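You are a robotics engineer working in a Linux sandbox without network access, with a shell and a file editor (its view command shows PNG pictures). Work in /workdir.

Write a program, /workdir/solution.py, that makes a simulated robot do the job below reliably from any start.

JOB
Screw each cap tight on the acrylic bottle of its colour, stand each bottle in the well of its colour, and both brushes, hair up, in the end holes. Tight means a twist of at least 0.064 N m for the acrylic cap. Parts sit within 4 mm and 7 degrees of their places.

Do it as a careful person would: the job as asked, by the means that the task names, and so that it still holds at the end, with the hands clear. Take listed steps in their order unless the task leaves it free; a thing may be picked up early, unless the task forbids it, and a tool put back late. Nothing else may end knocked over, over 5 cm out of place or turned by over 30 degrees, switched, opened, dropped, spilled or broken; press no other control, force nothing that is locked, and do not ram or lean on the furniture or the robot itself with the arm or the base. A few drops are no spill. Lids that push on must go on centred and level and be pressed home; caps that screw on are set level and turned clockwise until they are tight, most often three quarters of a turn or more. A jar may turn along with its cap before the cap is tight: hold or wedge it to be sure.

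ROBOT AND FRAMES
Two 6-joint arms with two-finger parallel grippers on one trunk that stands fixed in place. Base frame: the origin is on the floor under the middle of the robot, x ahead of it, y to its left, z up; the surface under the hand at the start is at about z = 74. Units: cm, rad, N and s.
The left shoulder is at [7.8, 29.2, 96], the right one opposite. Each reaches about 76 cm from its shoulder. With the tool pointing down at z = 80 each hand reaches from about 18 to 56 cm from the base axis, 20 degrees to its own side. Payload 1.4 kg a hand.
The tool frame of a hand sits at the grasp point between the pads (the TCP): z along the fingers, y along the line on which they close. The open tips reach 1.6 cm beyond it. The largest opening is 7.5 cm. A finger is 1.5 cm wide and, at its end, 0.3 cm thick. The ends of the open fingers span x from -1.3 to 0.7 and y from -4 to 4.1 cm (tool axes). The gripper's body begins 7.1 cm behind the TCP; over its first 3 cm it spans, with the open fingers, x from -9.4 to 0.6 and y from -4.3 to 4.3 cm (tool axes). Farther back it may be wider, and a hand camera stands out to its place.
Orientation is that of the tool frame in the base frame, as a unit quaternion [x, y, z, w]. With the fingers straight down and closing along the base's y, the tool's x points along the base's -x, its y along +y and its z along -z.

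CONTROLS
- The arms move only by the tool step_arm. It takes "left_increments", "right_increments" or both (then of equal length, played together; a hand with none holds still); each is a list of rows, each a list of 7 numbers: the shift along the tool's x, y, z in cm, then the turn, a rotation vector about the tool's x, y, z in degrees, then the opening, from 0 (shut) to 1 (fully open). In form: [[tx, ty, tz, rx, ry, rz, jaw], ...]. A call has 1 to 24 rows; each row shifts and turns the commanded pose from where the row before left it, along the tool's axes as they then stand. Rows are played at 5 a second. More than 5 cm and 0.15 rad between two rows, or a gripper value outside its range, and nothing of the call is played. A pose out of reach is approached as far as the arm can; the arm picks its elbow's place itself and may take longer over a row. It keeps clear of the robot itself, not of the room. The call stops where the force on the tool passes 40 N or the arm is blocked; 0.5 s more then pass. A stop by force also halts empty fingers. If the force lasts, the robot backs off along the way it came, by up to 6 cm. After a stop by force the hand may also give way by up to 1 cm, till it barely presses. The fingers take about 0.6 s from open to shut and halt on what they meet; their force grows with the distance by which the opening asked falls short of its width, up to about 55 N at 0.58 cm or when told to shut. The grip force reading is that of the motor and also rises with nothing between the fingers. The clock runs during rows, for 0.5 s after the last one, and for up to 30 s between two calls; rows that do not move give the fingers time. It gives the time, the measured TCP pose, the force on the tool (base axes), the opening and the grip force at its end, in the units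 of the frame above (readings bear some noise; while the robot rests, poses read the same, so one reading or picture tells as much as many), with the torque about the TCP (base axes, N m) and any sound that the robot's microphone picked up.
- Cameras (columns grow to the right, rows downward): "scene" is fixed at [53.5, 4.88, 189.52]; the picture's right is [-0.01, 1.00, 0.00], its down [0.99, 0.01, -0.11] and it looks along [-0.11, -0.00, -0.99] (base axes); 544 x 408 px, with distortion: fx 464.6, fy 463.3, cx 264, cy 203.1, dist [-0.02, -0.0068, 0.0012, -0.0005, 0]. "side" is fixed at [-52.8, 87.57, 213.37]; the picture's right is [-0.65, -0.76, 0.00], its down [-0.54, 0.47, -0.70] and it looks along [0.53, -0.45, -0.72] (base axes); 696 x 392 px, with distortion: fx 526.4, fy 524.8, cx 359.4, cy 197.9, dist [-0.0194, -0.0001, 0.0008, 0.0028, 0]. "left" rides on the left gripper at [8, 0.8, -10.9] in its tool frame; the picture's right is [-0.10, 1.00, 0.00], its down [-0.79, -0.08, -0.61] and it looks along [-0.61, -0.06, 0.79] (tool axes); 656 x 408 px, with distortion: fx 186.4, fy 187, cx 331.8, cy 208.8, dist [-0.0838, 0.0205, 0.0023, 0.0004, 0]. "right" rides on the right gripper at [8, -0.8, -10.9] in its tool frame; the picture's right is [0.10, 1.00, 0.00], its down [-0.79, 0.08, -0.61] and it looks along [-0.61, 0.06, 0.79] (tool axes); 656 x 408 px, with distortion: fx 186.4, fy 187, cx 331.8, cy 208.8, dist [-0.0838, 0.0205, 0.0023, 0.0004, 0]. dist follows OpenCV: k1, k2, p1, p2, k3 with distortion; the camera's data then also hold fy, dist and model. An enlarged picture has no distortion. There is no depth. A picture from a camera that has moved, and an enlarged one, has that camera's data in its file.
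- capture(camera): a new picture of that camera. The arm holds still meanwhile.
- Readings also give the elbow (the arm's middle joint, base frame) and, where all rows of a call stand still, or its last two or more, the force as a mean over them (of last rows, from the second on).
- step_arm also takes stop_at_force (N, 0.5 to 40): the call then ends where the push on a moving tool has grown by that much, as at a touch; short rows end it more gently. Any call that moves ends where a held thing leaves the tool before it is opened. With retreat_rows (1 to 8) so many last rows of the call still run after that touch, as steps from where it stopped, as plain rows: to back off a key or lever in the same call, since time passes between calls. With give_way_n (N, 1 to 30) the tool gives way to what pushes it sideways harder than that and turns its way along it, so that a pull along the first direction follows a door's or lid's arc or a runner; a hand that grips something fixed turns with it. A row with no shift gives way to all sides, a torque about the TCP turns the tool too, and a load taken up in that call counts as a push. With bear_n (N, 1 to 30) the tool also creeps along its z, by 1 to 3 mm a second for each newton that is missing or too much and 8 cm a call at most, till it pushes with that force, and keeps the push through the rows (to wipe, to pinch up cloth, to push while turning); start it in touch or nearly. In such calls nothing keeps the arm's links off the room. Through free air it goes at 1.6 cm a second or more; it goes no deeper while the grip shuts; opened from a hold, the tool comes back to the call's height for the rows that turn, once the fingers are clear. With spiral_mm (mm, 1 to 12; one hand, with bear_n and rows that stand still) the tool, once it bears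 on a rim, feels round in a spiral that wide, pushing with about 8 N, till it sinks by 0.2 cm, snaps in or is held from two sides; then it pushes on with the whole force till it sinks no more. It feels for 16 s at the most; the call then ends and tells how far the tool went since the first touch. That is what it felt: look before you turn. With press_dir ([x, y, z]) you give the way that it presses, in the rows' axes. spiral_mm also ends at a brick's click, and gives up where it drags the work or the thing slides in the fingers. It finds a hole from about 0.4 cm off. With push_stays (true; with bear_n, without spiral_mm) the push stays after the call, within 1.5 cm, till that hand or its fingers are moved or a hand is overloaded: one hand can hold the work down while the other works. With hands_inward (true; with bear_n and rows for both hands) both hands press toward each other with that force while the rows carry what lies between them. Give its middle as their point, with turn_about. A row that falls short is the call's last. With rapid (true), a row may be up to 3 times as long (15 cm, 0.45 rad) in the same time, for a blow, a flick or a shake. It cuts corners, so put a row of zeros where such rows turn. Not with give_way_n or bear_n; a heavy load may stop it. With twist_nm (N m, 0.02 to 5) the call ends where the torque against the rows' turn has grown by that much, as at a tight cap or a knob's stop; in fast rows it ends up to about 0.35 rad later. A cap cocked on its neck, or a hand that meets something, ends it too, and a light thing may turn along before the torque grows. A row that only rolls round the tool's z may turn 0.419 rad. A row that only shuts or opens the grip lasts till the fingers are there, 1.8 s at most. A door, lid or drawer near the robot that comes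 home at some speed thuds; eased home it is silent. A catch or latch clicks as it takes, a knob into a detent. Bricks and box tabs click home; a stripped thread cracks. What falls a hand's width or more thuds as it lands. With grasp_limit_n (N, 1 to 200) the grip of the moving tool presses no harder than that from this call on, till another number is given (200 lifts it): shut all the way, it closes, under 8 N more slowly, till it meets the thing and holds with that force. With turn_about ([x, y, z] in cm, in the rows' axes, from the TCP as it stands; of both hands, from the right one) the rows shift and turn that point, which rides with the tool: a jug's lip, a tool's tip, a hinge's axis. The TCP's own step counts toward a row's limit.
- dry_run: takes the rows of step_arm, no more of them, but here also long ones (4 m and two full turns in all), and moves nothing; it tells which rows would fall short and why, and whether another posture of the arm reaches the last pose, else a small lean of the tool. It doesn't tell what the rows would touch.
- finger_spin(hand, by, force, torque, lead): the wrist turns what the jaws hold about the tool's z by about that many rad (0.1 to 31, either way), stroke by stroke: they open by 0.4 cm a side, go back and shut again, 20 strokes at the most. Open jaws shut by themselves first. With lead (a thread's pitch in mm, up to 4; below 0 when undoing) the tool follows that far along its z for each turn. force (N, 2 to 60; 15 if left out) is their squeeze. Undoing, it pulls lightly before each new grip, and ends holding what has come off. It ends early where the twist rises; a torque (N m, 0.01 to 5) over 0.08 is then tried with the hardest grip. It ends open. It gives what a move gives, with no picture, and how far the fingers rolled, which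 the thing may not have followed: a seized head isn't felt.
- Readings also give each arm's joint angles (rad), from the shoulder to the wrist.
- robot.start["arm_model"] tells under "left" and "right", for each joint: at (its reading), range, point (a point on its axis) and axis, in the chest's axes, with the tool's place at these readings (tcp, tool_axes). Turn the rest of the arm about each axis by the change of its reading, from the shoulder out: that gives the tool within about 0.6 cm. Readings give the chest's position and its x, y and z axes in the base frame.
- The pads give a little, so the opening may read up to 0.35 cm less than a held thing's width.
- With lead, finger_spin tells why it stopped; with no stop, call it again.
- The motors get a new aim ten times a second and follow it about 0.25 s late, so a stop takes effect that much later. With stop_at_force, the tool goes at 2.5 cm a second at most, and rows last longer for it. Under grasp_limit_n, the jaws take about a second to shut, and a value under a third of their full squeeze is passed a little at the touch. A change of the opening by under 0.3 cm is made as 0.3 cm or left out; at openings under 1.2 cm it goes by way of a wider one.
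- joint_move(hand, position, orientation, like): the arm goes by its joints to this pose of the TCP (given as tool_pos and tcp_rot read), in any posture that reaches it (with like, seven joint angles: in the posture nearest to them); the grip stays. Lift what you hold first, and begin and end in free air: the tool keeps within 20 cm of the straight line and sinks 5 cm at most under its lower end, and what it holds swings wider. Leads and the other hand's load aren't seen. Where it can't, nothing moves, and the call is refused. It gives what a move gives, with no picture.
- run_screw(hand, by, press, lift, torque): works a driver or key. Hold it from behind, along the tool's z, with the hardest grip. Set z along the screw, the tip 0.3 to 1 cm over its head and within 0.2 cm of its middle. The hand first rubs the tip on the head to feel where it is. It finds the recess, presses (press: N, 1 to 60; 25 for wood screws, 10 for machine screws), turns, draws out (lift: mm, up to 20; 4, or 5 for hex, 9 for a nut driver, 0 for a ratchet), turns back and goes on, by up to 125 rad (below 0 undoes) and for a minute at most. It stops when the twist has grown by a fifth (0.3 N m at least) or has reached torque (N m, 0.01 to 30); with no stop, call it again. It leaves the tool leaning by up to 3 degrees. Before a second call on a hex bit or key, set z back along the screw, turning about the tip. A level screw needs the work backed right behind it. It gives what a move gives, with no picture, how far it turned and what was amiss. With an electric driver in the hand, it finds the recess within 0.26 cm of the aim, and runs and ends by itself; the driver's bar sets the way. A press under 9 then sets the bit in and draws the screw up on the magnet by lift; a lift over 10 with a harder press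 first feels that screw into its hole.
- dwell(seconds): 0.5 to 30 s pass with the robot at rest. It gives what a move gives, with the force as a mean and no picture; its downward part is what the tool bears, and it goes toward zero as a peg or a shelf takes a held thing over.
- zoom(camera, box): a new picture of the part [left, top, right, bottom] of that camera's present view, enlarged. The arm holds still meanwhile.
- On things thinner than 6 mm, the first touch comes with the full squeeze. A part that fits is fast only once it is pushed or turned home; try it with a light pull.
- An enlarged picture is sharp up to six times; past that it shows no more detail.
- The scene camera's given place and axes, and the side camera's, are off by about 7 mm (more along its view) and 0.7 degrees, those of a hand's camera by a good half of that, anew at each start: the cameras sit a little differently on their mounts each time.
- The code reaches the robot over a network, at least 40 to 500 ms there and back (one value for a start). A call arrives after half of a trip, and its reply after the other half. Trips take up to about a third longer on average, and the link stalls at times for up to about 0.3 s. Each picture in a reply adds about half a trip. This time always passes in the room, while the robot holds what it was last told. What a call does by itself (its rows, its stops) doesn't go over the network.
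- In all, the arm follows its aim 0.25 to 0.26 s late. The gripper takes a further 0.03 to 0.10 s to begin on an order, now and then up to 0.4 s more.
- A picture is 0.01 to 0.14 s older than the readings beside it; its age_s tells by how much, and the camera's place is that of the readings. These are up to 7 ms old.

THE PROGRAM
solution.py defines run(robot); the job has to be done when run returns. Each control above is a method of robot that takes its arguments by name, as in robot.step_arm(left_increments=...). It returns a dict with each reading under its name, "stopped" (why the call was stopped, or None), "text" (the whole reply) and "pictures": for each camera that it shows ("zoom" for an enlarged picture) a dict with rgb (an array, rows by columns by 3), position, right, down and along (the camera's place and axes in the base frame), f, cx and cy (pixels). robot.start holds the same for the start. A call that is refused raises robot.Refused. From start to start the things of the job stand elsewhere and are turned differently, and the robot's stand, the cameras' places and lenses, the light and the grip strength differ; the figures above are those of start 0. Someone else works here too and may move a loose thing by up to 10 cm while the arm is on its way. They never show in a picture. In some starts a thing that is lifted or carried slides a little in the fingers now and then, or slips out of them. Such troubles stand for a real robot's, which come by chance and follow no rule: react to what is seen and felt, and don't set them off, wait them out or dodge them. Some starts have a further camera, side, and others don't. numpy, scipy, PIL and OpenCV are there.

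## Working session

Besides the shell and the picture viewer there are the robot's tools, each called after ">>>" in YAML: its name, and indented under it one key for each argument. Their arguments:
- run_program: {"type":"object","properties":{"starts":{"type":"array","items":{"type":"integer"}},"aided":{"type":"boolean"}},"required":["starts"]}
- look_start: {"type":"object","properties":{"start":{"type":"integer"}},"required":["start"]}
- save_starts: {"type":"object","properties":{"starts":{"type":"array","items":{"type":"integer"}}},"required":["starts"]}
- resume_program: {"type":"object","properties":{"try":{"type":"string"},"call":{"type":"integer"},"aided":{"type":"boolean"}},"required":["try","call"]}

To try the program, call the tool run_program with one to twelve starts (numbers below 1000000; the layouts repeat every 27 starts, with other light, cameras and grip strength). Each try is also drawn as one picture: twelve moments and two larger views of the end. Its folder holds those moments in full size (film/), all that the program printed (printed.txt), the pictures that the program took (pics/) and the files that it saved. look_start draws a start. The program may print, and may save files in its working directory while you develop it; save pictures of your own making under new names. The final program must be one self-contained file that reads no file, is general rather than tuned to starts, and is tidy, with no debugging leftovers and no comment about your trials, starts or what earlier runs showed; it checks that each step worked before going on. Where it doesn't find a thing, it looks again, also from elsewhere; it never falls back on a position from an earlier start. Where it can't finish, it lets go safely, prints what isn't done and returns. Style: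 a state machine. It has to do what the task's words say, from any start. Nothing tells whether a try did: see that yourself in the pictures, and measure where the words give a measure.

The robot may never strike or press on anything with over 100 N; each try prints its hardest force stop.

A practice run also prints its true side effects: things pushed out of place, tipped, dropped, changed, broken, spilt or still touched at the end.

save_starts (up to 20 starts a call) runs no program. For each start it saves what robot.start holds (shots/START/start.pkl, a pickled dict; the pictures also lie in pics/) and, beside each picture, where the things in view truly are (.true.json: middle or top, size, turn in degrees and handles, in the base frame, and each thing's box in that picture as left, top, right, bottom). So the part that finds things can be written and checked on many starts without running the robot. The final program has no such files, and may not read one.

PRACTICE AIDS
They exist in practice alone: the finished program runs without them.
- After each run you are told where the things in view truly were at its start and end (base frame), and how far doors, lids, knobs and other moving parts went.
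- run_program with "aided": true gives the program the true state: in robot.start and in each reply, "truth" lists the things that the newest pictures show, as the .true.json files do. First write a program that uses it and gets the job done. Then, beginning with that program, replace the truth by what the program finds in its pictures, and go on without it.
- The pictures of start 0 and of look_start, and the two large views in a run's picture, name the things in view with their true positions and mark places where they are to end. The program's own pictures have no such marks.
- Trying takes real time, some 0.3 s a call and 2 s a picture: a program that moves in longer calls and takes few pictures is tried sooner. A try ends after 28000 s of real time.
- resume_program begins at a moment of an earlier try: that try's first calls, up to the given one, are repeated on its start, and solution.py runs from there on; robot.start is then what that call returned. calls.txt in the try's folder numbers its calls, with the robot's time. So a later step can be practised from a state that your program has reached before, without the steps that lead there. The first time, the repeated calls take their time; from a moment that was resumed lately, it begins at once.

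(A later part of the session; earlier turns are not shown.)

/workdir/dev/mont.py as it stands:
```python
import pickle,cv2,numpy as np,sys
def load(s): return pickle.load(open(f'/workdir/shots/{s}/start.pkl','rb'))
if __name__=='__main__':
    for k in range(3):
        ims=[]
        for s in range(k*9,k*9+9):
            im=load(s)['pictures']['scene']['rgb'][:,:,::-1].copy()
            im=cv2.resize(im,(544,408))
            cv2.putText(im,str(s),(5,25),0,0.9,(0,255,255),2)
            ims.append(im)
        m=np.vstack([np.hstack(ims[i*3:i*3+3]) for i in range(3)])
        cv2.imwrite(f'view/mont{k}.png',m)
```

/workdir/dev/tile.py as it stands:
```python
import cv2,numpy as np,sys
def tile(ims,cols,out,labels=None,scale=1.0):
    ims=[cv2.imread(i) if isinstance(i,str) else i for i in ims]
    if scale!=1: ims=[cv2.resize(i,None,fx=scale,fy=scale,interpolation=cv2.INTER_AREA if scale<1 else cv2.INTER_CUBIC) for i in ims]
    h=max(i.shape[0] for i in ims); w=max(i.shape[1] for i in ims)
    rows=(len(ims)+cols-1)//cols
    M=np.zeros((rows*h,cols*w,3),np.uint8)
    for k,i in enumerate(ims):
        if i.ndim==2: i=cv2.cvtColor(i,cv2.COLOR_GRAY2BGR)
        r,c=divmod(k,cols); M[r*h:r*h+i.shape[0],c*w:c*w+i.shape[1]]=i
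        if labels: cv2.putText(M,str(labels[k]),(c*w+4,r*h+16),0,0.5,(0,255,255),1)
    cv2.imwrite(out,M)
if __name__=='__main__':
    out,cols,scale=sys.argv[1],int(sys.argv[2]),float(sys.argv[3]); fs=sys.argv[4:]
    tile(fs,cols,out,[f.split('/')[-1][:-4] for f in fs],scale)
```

```bash
cd /workdir; cat parts/90_hands* parts/95_job* dev/harness.py dev/trace.py dev/ld.py dev/build.sh
```

```text
# ------------------------------------------------------------------ skills

GRIP_FORCE, HARDEST_GRIP = 22, 200      # N
SEATING_PUSH, TURNING_PUSH = 7, 26      # N; the second keeps a bottle from turning along with its cap
TWIST, FINAL_TWIST = 0.08, 0.10         # N m at which a stroke ends
PITCH = 0.3                             # cm that a cap sinks in one turn
TCP = np.zeros(3)


class Worker(Surveyor):
    """Takes things, sets them down and turns caps, checking each step by camera and by feel."""

    def come_over(self, arm, q, place):
        """Take a hand high above joint angles, and check that the things round a place are still there."""
        way = rise(arm, q, CEILING)
        if way is None:
            raise Trouble(f"the {arm.name} arm can't come down there")
        self.move(arm, way[-1])
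        view = arm.camera.look(np.vstack([cube(place, 11), cube(arm.pose()[0], 3)]))
        for thing in self.scene.things():
            if thing.middle is not None and norm(thing.middle - place) < 24:
                sighting = refit(self.scene, thing, [view], self.rng, arm.load_solids())
                if sighting and sighting.is_absent():
                    thing.middle = None
                    raise Trouble(f"{thing} is no longer where it was")
        return view

    def inspect(self, arm, thing, view=None, shapes=None):
        """Measure a resting thing from close by."""
        view = view or arm.camera.look(thing.corners(1))
        solids = self.scene.solids([thing]) + arm.load_solids()
        for shift in (0.25, 0.8):
            sighting = max((fit_thing(thing.shaped(shape), [view], solids, resting_spread(thing, shift), self.rng)
                            for shape in shapes or thing.looks()), key=Sighting.merit)
            if sighting.fits():
                return thing.update(sighting.thing)
        thing.middle = None
        raise Trouble(f"{thing} is not to be seen where it should be")

    def inspect_load(self, arm, view):
        """Measure how a thing lies in the fingers; gives how far its ends have slid."""
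        before, pose = arm.load, arm.pose()
        sightings = [fit_thing(before.carried(*pose), [view], [], spread, self.rng, pose[1][:, 1])
                     for spread in ((0.06, 0.1, 0.1, 0.008, 0.015), (0.1, 0.5, 0.6, 0.02, 0.2))]
        best = sightings[int(sightings[1].fit.count() > 1.15 * sightings[0].fit.count())]
        if not best.fits():
            raise Trouble(f"{before} is not to be seen in the fingers")
        arm.load = best.thing.seen_from(*pose)
        return norm(arm.load.at([0, before.shape.length]) - before.at([0, before.shape.length])).max()

    def approach(self, arm, tcp, axes, thing, width):
        """Bring the open jaws to just short of a grasp."""
        q = arm.joints(tcp - BACK_OFF * axes[:, 2], axes)
        self.come_over(arm, q, thing.middle)
        arm.grip(width + JAW_ROOM, GRIP_FORCE)
        self.move(arm, q, 2.0)

    def close_on(self, arm, tcp, axes, thing, width, force):
        arm.settle(arm.glide(tcp, axes, 0.8), 0.09, TCP)
        arm.grip(0, force)
        if abs(arm.gap + 0.1 - width) > 0.4:
            raise Trouble(f"the fingers have missed {thing}")

    def pick(self, transfer):
        arm, thing = transfer.arm, transfer.thing
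        tcp, axes = arm.pose(transfer.pick)
        self.approach(arm, tcp, axes, thing, transfer.width)
        for _ in range(3):
            self.inspect(arm, thing)
            planned, (tcp, axes) = tcp, pose_to_hold(thing.as_gripped(), transfer.held, axes)
            if clearance(arm, arm.joints(tcp, axes), arm.gap, self.scene.obstacles(arm, [thing])) < -0.15:
                raise Trouble(f"there is no room for the fingers at {thing}")
            if norm(tcp - planned) < 0.35:
                break
            arm.glide(tcp - BACK_OFF * axes[:, 2], axes)
        self.close_on(arm, tcp, axes, thing, transfer.width, GRIP_FORCE)
        held = thing.seen_from(*arm.pose())
        arm.load = replace(held, middle=held.middle * [1, 0, 1], axis=unit(held.axis * [1, 0, 1]))
        thing.middle = None

    def bring(self, arm, goals):
        """Carry the load to a little above the handiest of some goals; gives that goal."""
        for _ in range(4):
            goal, q = handiest(self.scene, arm, goals)
            tcp, axes = arm.pose(q)
            above = arm.joints(tcp + (self.scene.depth_of(goal) + HOVER) * UP, axes)
            if self.inspect_load(arm, self.come_over(arm, above, goal.middle)) < 0.5:
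                self.move(arm, above, 2.0)
                return goal
        raise Trouble(f"{arm.load} keeps sliding in the fingers")

    def line_up(self, arm, goal, onto, height):
        """Measure the load and its goal in one picture until one hangs over the other; gives the tool's goal."""
        scene = self.scene
        for _ in range(4):
            load = arm.load.carried(*arm.pose())
            target = onto.corners(0.5) if onto else cube(goal.at(scene.depth_of(goal)), 5 * scene.is_home(goal))
            view, seen = arm.camera.look(np.vstack([load.corners(0.8), target])), goal
            self.inspect_load(arm, view)
            if onto:
                self.inspect(arm, onto, view, [BOTTLE])
                seen = goal.put(onto.at(CAP_SET))
            elif scene.is_home(goal):
                stand = fit_stand(scene.stand, view, scene.clutter() + arm.load_solids(), 0.25, self.rng)
                if stand is None:
                    raise Trouble("the stand is not to be seen where it should be")
                seen = goal.put(stand.at(scene.stand.local(goal.at(0))))
            tcp, axes = pose_to_hold(seen, arm.load, arm.pose()[1])
            if norm((arm.load.carried(*arm.pose()).at(0) - seen.at(0))[:2]) < 0.4:
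                return tcp, axes
            arm.settle(arm.glide(tcp + height * UP, axes), 0.15, arm.load.at(0))
        raise Trouble(f"{arm.load} can't be lined up with its place")

    def lower(self, arm, goal, onto):
        """Take the load down to its goal; if it meets a rim, lift it and line it up anew."""
        depth = self.scene.depth_of(goal)
        stages = [(0, 0), (0, SEATING_PUSH)] if onto else [(depth - 0.9, 0)] * (depth > 1) + [(-0.12, 0)]
        for _ in range(4):
            tcp, axes = self.line_up(arm, goal, onto, depth + HOVER)
            arm.settle(arm.glide(tcp + (depth + 0.35) * UP, axes, 0.6), 0.07 if depth else 0.2, arm.load.at(0))
            for height, push in stages:
                arm.glide(tcp + height * UP, axes, 0.4, push)
                lag = arm.pose()[0][2] - tcp[2] - height
                if lag > (0.15 if push else 0.5):
                    break
            else:
                return
            arm.glide(tcp + (depth + HOVER) * UP, axes)
        raise Trouble(f"{arm.load} doesn't go into its place")

    def let_go(self, arm):
        """Open the fingers a little and draw them back."""
        tcp, axes = arm.pose()
        arm.load = None
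        arm.grip(arm.gap + RELEASE_ROOM)
        arm.glide(tcp - BACK_OFF * axes[:, 2], axes)

    def place(self, arm, thing, goals, onto=None):
        goal = self.bring(arm, goals)
        if onto:
            onto.capping = True
        self.lower(arm, goal, onto)
        if onto:
            onto.update(onto.shaped(LOOSE))
        else:
            thing.update(goal)
        self.let_go(arm)
        self.inspect(arm, onto or thing)

    def stroke(self, arm, tcp, arc, push, twist):
        """Press the gripped cap down and turn it along an arc; gives the angle and whether the twist ended it."""
        sinking = np.outer(np.arange(len(arc)) * TURNING_STEP * PITCH / (2 * np.pi), UP)
        path = arm.joints(tcp - sinking, arc)
        arm.follow(path[:1], push=push)
        start = arm.q[5]
        stopped = arm.send(arm.aims_along(path, 1.0, 0.127, push), twist_nm=twist)
        if stopped and "torque" not in stopped:
            raise Trouble(f"the {arm.name} arm was stopped: {stopped}")
        angle = abs(arm.q[5] - start)
        if not stopped:
            arm.follow(path[-1:])
        arm.grip(CAP_GRIP[2] + JAW_ROOM)
        if stopped:
            arm.anchor()
        arm.follow(arm.joints(tcp, arc[min(int(angle / TURNING_STEP), len(arc) - 1)::-1]))
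        return angle, bool(stopped)

    def tighten(self, bottle, arm, arc):
        """Turn a cap stroke by stroke until it is down on its bottle and withstands the twist twice running."""
        height, depth, width, _ = CAP_GRIP
        rim, was_stopped = CAP_SET if bottle.shape is LOOSE else CAP_TIGHT, False
        self.approach(arm, bottle.at(rim + height + depth), arc[0], bottle, width)
        for count in range(14):
            self.inspect(arm, bottle, shapes=[bottle_with_cap(rim)])
            bottle.update(bottle.shaped(LOOSE))
            tcp = bottle.at(rim + height + depth)
            self.close_on(arm, tcp, arc[0], bottle, width, HARDEST_GRIP)
            angle, stopped = self.stroke(arm, tcp, arc, TURNING_PUSH, FINAL_TWIST if was_stopped else TWIST)
            rim = max(rim - angle * PITCH / (2 * np.pi), CAP_TIGHT)
            if stopped and was_stopped and angle < 0.3:
                break
            was_stopped = stopped
        else:
            raise Trouble(f"the cap on {bottle} doesn't come tight")
        arm.glide(tcp + BACK_OFF * UP, arc[0])
        self.inspect(arm, bottle, shapes=[CAPPED, bottle_with_cap(CAP_TIGHT + 0.3), LOOSE])
        if bottle.shape is not CAPPED:
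            bottle.update(bottle.shaped(LOOSE))
            raise Trouble(f"the cap on {bottle} has stuck before it is down")
        bottle.capping = False
# ----------------------------------------------------------- state machine

MOST_FAILURES, MOST_STEPS, MOST_SEARCHES = 5, 240, 3


class State(Enum):
    START, SURVEY, CHOOSE, PICK, PLACE, TIGHTEN, RECOVER, VERIFY, FINISH, DONE = range(10)


class Job:
    """Each state is a method of the same name that gives the next state."""

    def __init__(self, robot):
        self.robot, self.worker = robot, Worker(robot)
        self.scene, self.state = self.worker.scene, State.START
        self.calibrated, self.early_views = [], []
        self.transfer, self.origin, self.turning, self.subject = None, None, None, None
        self.searches = 0                   # surveys since anything was last moved
        self.setbacks = 0                   # troubles since a step last went well

    def run(self):
        for step in range(MOST_STEPS + 2):
            if step == MOST_STEPS or self.setbacks > 2 * MOST_FAILURES:
                self.state = State.FINISH
            try:
                self.state = getattr(self, self.state.name.lower())()
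            except (Trouble, self.robot.Refused) as trouble:
                print(f"{self.state.name}: {trouble}")
                self.setbacks += 1
                if self.subject:
                    self.subject.failures += 1
                self.state, self.subject = State.DONE if self.state is State.FINISH else State.RECOVER, None
            if self.state is State.DONE:
                break
        for line in self.undone() or ["All caps are tight, and all bottles and brushes stand in their places."]:
            print(line)

    def start(self):
        worker = self.worker
        for arm in worker.arms:
            arm.anchor()
        worker.park_both()
        self.scene.stand = self.scene.board = None
        worker.find_stand()
        for arm in worker.arms[::-1]:
            worker.calibrate(arm)
        self.early_views = [view for views in worker.located.values() for view in views]
        self.scene.hues = self.scene.stand.hues(self.early_views)
        return State.SURVEY

    def survey(self):
        self.searches += 1
        views, self.early_views = self.early_views, []
        self.worker.survey(views)
        self.scene.lay_rests()
        return State.SURVEY if self.scene.missing() and self.searches < MOST_SEARCHES else State.CHOOSE

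    def choose(self):
        """Caps come first, then the wells, then the brushes; what can't be done now is passed over."""
        scene, self.subject = self.scene, None
        usable = [thing for thing in scene.things() if thing.middle is not None and thing.failures < MOST_FAILURES]
        for bottle in usable:
            if bottle.capping and bottle.shape is not BOTTLE:
                self.turning = next(iter(turners(scene, bottle, [bottle])), None)
                if self.turning:
                    self.subject = bottle
                    return State.TIGHTEN
        bottles = [bottle for bottle in scene.bottles if bottle in usable]
        pairs = [(bottle, scene.caps[bottle.paint]) for bottle in bottles
                 if bottle.shape is BOTTLE and scene.caps[bottle.paint] in usable or bottle.shape is not BOTTLE and bottle.capping]
        homeless = [thing for thing in usable if len(scene.homes(thing)) and not thing.capping and not scene.is_home(thing)]
        for plan, cases in ((toward_capping, pairs), (toward_home, [(t,) for t in homeless if t.shape is not BRUSH]),
                            (toward_home, [(t,) for t in homeless if t.shape is BRUSH])):
            for transfer in chain((plan(scene, *case) for case in cases),
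                                  (make_room(scene, thing) for case in cases for thing in case if thing in usable)):
                if transfer:
                    self.transfer, self.subject, self.origin = transfer, transfer.thing, replace(transfer.thing)
                    return State.PICK
        return State.VERIFY

    def pick(self):
        self.searches = 0
        self.worker.pick(self.transfer)
        return State.PLACE

    def place(self):
        transfer = self.transfer
        self.worker.place(transfer.arm, transfer.thing, [(transfer.goal, 0.0)], transfer.onto)
        self.setbacks = 0
        return State.CHOOSE

    def tighten(self):
        self.searches = 0
        self.worker.tighten(self.subject, *self.turning)
        self.setbacks = 0
        return State.CHOOSE

    def recover(self):
        self.free_hands()
        return State.START if self.scene.hues is None else State.SURVEY

    def free_hands(self):
        """Set down what a hand still holds, and take the open fingers away from whatever they are at."""
        worker = self.worker
        for arm in worker.arms:
            if arm.parked:
                continue
            arm.anchor()
            if arm.load is not None and arm.gap > 0.5 and self.setbacks < 3:
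                origin = self.origin
                places = [option for options in stopovers(self.scene, origin, origin.middle) for option in options]
                worker.place(arm, self.transfer.thing, places + [(origin, 0.0)] * (not origin.is_askew()))
            elif arm.opening == 0:
                worker.let_go(arm)

    def verify(self):
        views, stand = [], self.scene.stand
        self.subject = None
        for y in (-10, 10, 0):
            views += filter(None, [self.worker.look_at(cube(stand.at([0, y, 7]), 10), (27, 34), views)])
        review(self.scene, views, self.worker.rng)
        return State.SURVEY if self.undone() and self.searches < MOST_SEARCHES else State.FINISH

    def finish(self):
        self.free_hands()
        self.worker.park_both()
        return State.DONE

    def undone(self):
        scene = self.scene
        lines = [f"Not done: the cap on {bottle} is not tight." for bottle in scene.bottles
                 if bottle.shape is not CAPPED or bottle.capping]
        return lines + [f"Not done: {thing} is not in its place." for thing in scene.bottles + scene.brushes
                        if not scene.is_home(thing)]


def run(robot):
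    Job(robot).run()
import pickle, time, traceback
np.set_printoptions(precision=2,suppress=True,linewidth=200)
LOGF=open('log.txt','w')
def P(*a): print(*a,file=LOGF,flush=True)
class Counting:
    """robot wrapper that counts calls (for resume_program) """
    def __init__(s,robot,n=0): s.__dict__.update(r=robot,n=n,start=robot.start,Refused=robot.Refused,last=robot.start,t=robot.start['t'],truth=[])
    def __getattr__(s,k):
        f=getattr(s.r,k)
        def g(**kw):
            s.n+=1; s.last=f(**kw); s.t=s.last.get('t',s.t)
            if s.last.get('pictures') and s.last.get('truth') is not None: s.truth=s.last['truth']
            if s.last.get('stopped'): P('   [call %d %s stopped: %s]'%(s.n,k,s.last['stopped']))
            odd={k:v for k,v in s.last.items() if not k.startswith(('left_','right_','chest')) and k not in ('stopped','text','t','pictures','truth')}
            if odd and k!='zoom': P('   [call %d %s]'%(s.n,str(odd)[:300]))
            return s.last
        return g
def dump(path,robot,obj):
    class Pk(pickle.Pickler):
        def persistent_id(s,o):
            if o is robot: return 'robot'
            if isinstance(o,type) and globals().get(o.__name__) is o: return 'cls:'+o.__name__
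            if isinstance(o,State): return 'state:'+o.name
            if isinstance(o,Shape): return next(('cls:'+k for k in ('CAP','BOTTLE','CAPPED','LOOSE','BRUSH') if globals()[k] is o),None)
        def reducer_override(s,o):
            if isinstance(o,View):
                return (object.__new__,(View,),{k:(None if k=='hidden' else v) for k,v in o.__dict__.items() if k not in ('edge_field','tint','softened','rgb')})
            return NotImplemented
    with open(path,'wb') as f: Pk(f).dump(obj)
def load_state(path,robot):
    class Up(pickle.Unpickler):
        def persistent_load(s,p): return robot if p=='robot' else State[p[6:]] if p[:6]=='state:' else globals()[p[4:]]
    return Up(open(path,'rb')).load()
RESUME=None
#RESUME
_T0=time.process_time(); REC=[]
def _truth_of(thing,scene):
    """nearest true thing of that kind, in my frame"""
    R=_R[0]; st=[t for t in R.truth if t['name']=='paint stand']
    if st: _R[1]=Stand(*st[0]['centre'][:2],np.radians(st[0]['yaw']+90))
    if _R[1] is None or scene.stand is None: return None
    name={'cap':'acrylic cap','bottle':'acrylic bottle','brush':'shader brush'}[thing.shape.name]
    ref=thing.at(4.4) if name=='acrylic bottle' else thing.middle
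    C=[(scene.stand.at(_R[1].local(np.array(t['centre']))),t) for t in R.truth if t['name']==name]
    if not C: return None
    c,t=min(C,key=lambda x:norm(x[0]-ref)); return ref-c,t
def _err(thing,scene):
    x=_truth_of(thing,scene)
    return '' if x is None else 'err %s tilt %.1f/%s'%(x[0],np.degrees(thing.tilt()),x[1]['tilt'])
def _near(name,p):
    C=[t for t in _R[0].truth if t['name']==name]
    if not C or _R[1] is None: return None
    p=_R[1].at(_J[0].scene.stand.local(p)); t=min(C,key=lambda t:norm(t['centre']-p)); return t['centre'],t['yaw'],t['tilt']
_R=[None,None]; _J=[None]
def wrap(cls,name,before=None,after=None):
    f=getattr(cls,name) if isinstance(cls,type) else globals()[name]
    def g(*a,**k):
        if before: before(*a,**k)
        r=f(*a,**k)
        if after: after(r,*a,**k)
        return r
    if isinstance(cls,type): setattr(cls,name,g)
    else: globals()[name]=g
def slim(v):
    w=object.__new__(View); w.__dict__.update({k:x for k,x in v.__dict__.items() if k not in('rgb','hidden','edge_field','tint','softened')}); return w
def _look(view,cam,points):
    view.call=_R[0].n
    if isinstance(cam,HandCamera): view.hand=(cam.arm.pose(),cam.arm.gap)
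wrap(Camera,'look',after=_look)
_deep=[0]
def _fit(r,thing,views,solids,spread,rng=None,side=None,slack=0.001):
    if _J[0].state.name not in('SURVEY','VERIFY'):
        REC.append(dict(thing=replace(thing),views=[slim(v) for v in views],solids=solids,spread=spread,side=side,slack=slack,out=r.thing,share=r.fit.share(),truth=_truth_of(r.thing,_J[0].scene)))
        if slack<.01: P('      fit #%d %s L%.2f sp %.2f share %.2f n %d paint %.2f d %s %s'%(views[0].call,thing.shape.name,thing.shape.length,spread[1],r.fit.share(),r.fit.count(),r.painted,r.thing.middle-thing.middle,_err(r.thing,_J[0].scene)))
        elif r.is_absent(): P('      ABSENT #%d %s share %.2f n %d paint %.2f'%(views[0].call,thing,r.fit.share(),r.fit.count(),r.painted))
wrap(None,'fit_thing',after=_fit)
wrap(None,'fit_stand',after=lambda r,stand,view,*a: P('      stand #%d'%view.call,r and (r.origin-stand.origin,round(np.degrees(r.yaw-stand.yaw),2))))
wrap(Arm,'settle',after=lambda r,a,q,tol,pt: P('      settle %.2f/%.2f n%d'%(a.miss(q,pt),tol,_R[0].n)))
wrap(Arm,'calibrate',after=lambda r,a,v: len(v)>=8 and P('   cal',a.name,len(v),'%.2f'%r,np.degrees(a.errors[:6]),a.errors[6:9],np.degrees(a.errors[9:14]),a.errors[14:17]))
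def _glide(r,a,tcp,axes,stride=1.0,push=0.0):
    if stride==0.4: P('      down push %d: off %s F %s'%(push,a.pose()[0]-tcp,a.force))
wrap(Arm,'glide',after=_glide)
wrap(Worker,'close_on',after=lambda r,w,a,tcp,axes,th,width,f: P('      closed gap %.2f off %s'%(a.gap,a.pose()[0]-tcp)))
wrap(Worker,'inspect_load',after=lambda r,w,a,v: P('    load',a.load.middle,a.load.axis,'slid %.2f'%r))
wrap(Worker,'stroke',after=lambda r,w,a,tcp,arc,push,tw: P('    stroke %.0f of %d stopped %s'%(np.degrees(r[0]),10*len(arc)-10,r[1]),_near('acrylic cap',tcp),_near('acrylic bottle',tcp)))
def _placed(r,w,arm,thing,goals,onto=None):
    t=onto or thing
    P('    placed',t,t.at(0),'home' if w.scene.is_home(t) else '',_near({'cap':'acrylic cap','bottle':'acrylic bottle','brush':'shader brush'}[thing.shape.name],t.middle),onto and _near('acrylic bottle',t.middle))
wrap(Worker,'place',after=_placed)
def _survey(r,job):
    for t in job.scene.things(): P('     ',t,t.shape.length,'MISSING' if t.middle is None else (t.middle,_err(t,job.scene)))
wrap(Job,'survey',after=_survey)
def _desc(t):
    tcp,ax=t.arm.pose(t.pick)
    return '%s %s cost %.2f lean %.0f held %.0f from %s -> %s %s%s'%(t.thing,t.arm.name,t.cost,np.degrees(np.arccos(-ax[2,2])),np.degrees(np.arctan2(t.held.axis[0],-t.held.axis[2])),t.thing.middle,t.goal.at(0),'LYING' if t.goal.tilt()>1 else '','ONTO' if t.onto else '')
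def _state(name):
    f=getattr(Job,name)
    def g(job):
        R=_R[0]
        if name in('choose','survey') and job.scene.hues is not None: dump('ck_%d.pkl'%R.n,R,job)
        P('%s call %d t %.0f cpu %.0f'%(name.upper(),R.n,R.t,time.process_time()-_T0),_desc(job.transfer) if name=='pick' else job.subject if name=='tighten' else '')
        try: return f(job)
        except Exception as e:
            P('  !!! %r'%e, '' if isinstance(e,Trouble) else traceback.format_exc()); raise
    setattr(Job,name,g)
for _n in 'start survey choose pick place tighten recover verify finish'.split(): _state(_n)
def run(robot):
    R=_R[0]=Counting(robot,RESUME[1] if RESUME else 0)
    _J[0]=load_state('/workdir/runs/%s/ck_%d.pkl'%RESUME,R) if RESUME else Job(R)
    if RESUME: _J[0].early_views=[]
    try: _J[0].run()
    finally:
        dump('rec.pkl',R,REC); print('calls',R.n,'t',R.t,'cpu %.0f'%(time.process_time()-_T0))
import os; os.environ["OPENBLAS_NUM_THREADS"]="1"
import sys,pickle; sys.path.insert(0,'/workdir/dev')
import lib,__main__
from lib import *
from tile import tile
np.set_printoptions(precision=2,suppress=True,linewidth=200)
def unpickle(f):
    class Up(pickle.Unpickler):
        def find_class(s,m,n): return getattr(lib,n) if hasattr(lib,n) and not m.startswith('numpy') else super().find_class(m,n)
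        def persistent_load(s,p): return None if p=='robot' else getattr(lib,p[4:])
    return Up(open(f,"rb")).load()
import json,glob
def pic(f):
    j=json.load(open(f[:-4]+'.json')); j['rgb']=cv2.imread(f)[:,:,::-1].copy(); return j
from mont import load
from truth import truth
class FakeRobot:
    def __init__(s,st): s.start=st
def axis_of(t):
    y,k=np.radians(t['yaw']),np.radians(t['tilt']); return about(2,y)@about(0,k)@UP
def true_scene(s,T=None):
    T=T or truth(s); r=FakeRobot(load(s%27 if s>39 else s)); arms=[Arm(r,h) for h in('left','right')]; sc=Scene(arms)
    S=[t for t in T if t['name']=='paint stand'][0]; sc.stand=Stand(*S['centre'][:2],np.radians(S['yaw']+90)); sc.lay_board()
    for name,L in (('acrylic bottle',sc.bottles[::-1]),('acrylic cap',sc.caps[::-1]),('shader brush',sc.brushes)):
        for t,th in zip([t for t in T if t['name']==name],L): th.middle=np.array(t['centre'],float); th.axis=axis_of(t)
    return sc
def draw(v,pts,col=(0,255,0),im=None,use=None):
    im=v.rgb[:,:,::-1].copy() if im is None else im
    px=v.project(pts)
    for p in (px if use is None else px[use]): cv2.circle(im,tuple(np.clip(p,-1e4,1e4).round().astype(int)),1,col,-1)
    return im
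def survey(s):
    """recorded survey of start s, and the true things in its frame"""
    D=unpickle(f'/workdir/dev/survey{s}.pkl'); st=D['stand']
    for v in D['over']+D['sweep']+D['cal'][0]+D['cal'][1]:
        if v.hidden is not None: v.hidden=v.hidden.astype(np.float32)
    sc=true_scene(s); R=st.axes@sc.stand.axes.T
    for c in sc.caps:
        if c.tilt()>0.05:
            l=(c.middle-sc.board.centre)@sc.board.axes
            out=sc.board.axes@([np.sign(l[0]),0,0] if BOARD_HALF[0]-abs(l[0])<BOARD_HALF[1]-abs(l[1]) else [0,np.sign(l[1]),0])
            t=c.tilt(); c.axis=np.cos(t)*UP+np.sin(t)*out
    for t in sc.things(): t.middle=st.at(sc.stand.local(t.middle)); t.axis=R@t.axis
    sc.stand=st; sc.lay_board()
    D['true']=sc; return D
SURVEYS=[0,2,4,6,8,11,16,24,26,28]
#!/bin/bash
# build.sh [extra files]: parts + extras -> solution.py ; parts -> dev/lib.py
cd /workdir
python3 - "$@" <<'P'
import sys,glob
src='\n\n\n'.join(open(f).read().strip('\n') for f in sorted(glob.glob('parts/*.py')))+'\n'
open('dev/lib.py','w').write(src)
open('solution.py','w').write(src+''.join('\n\n'+open(f).read() for f in sys.argv[1:]))
P
python3 -m py_compile solution.py
```

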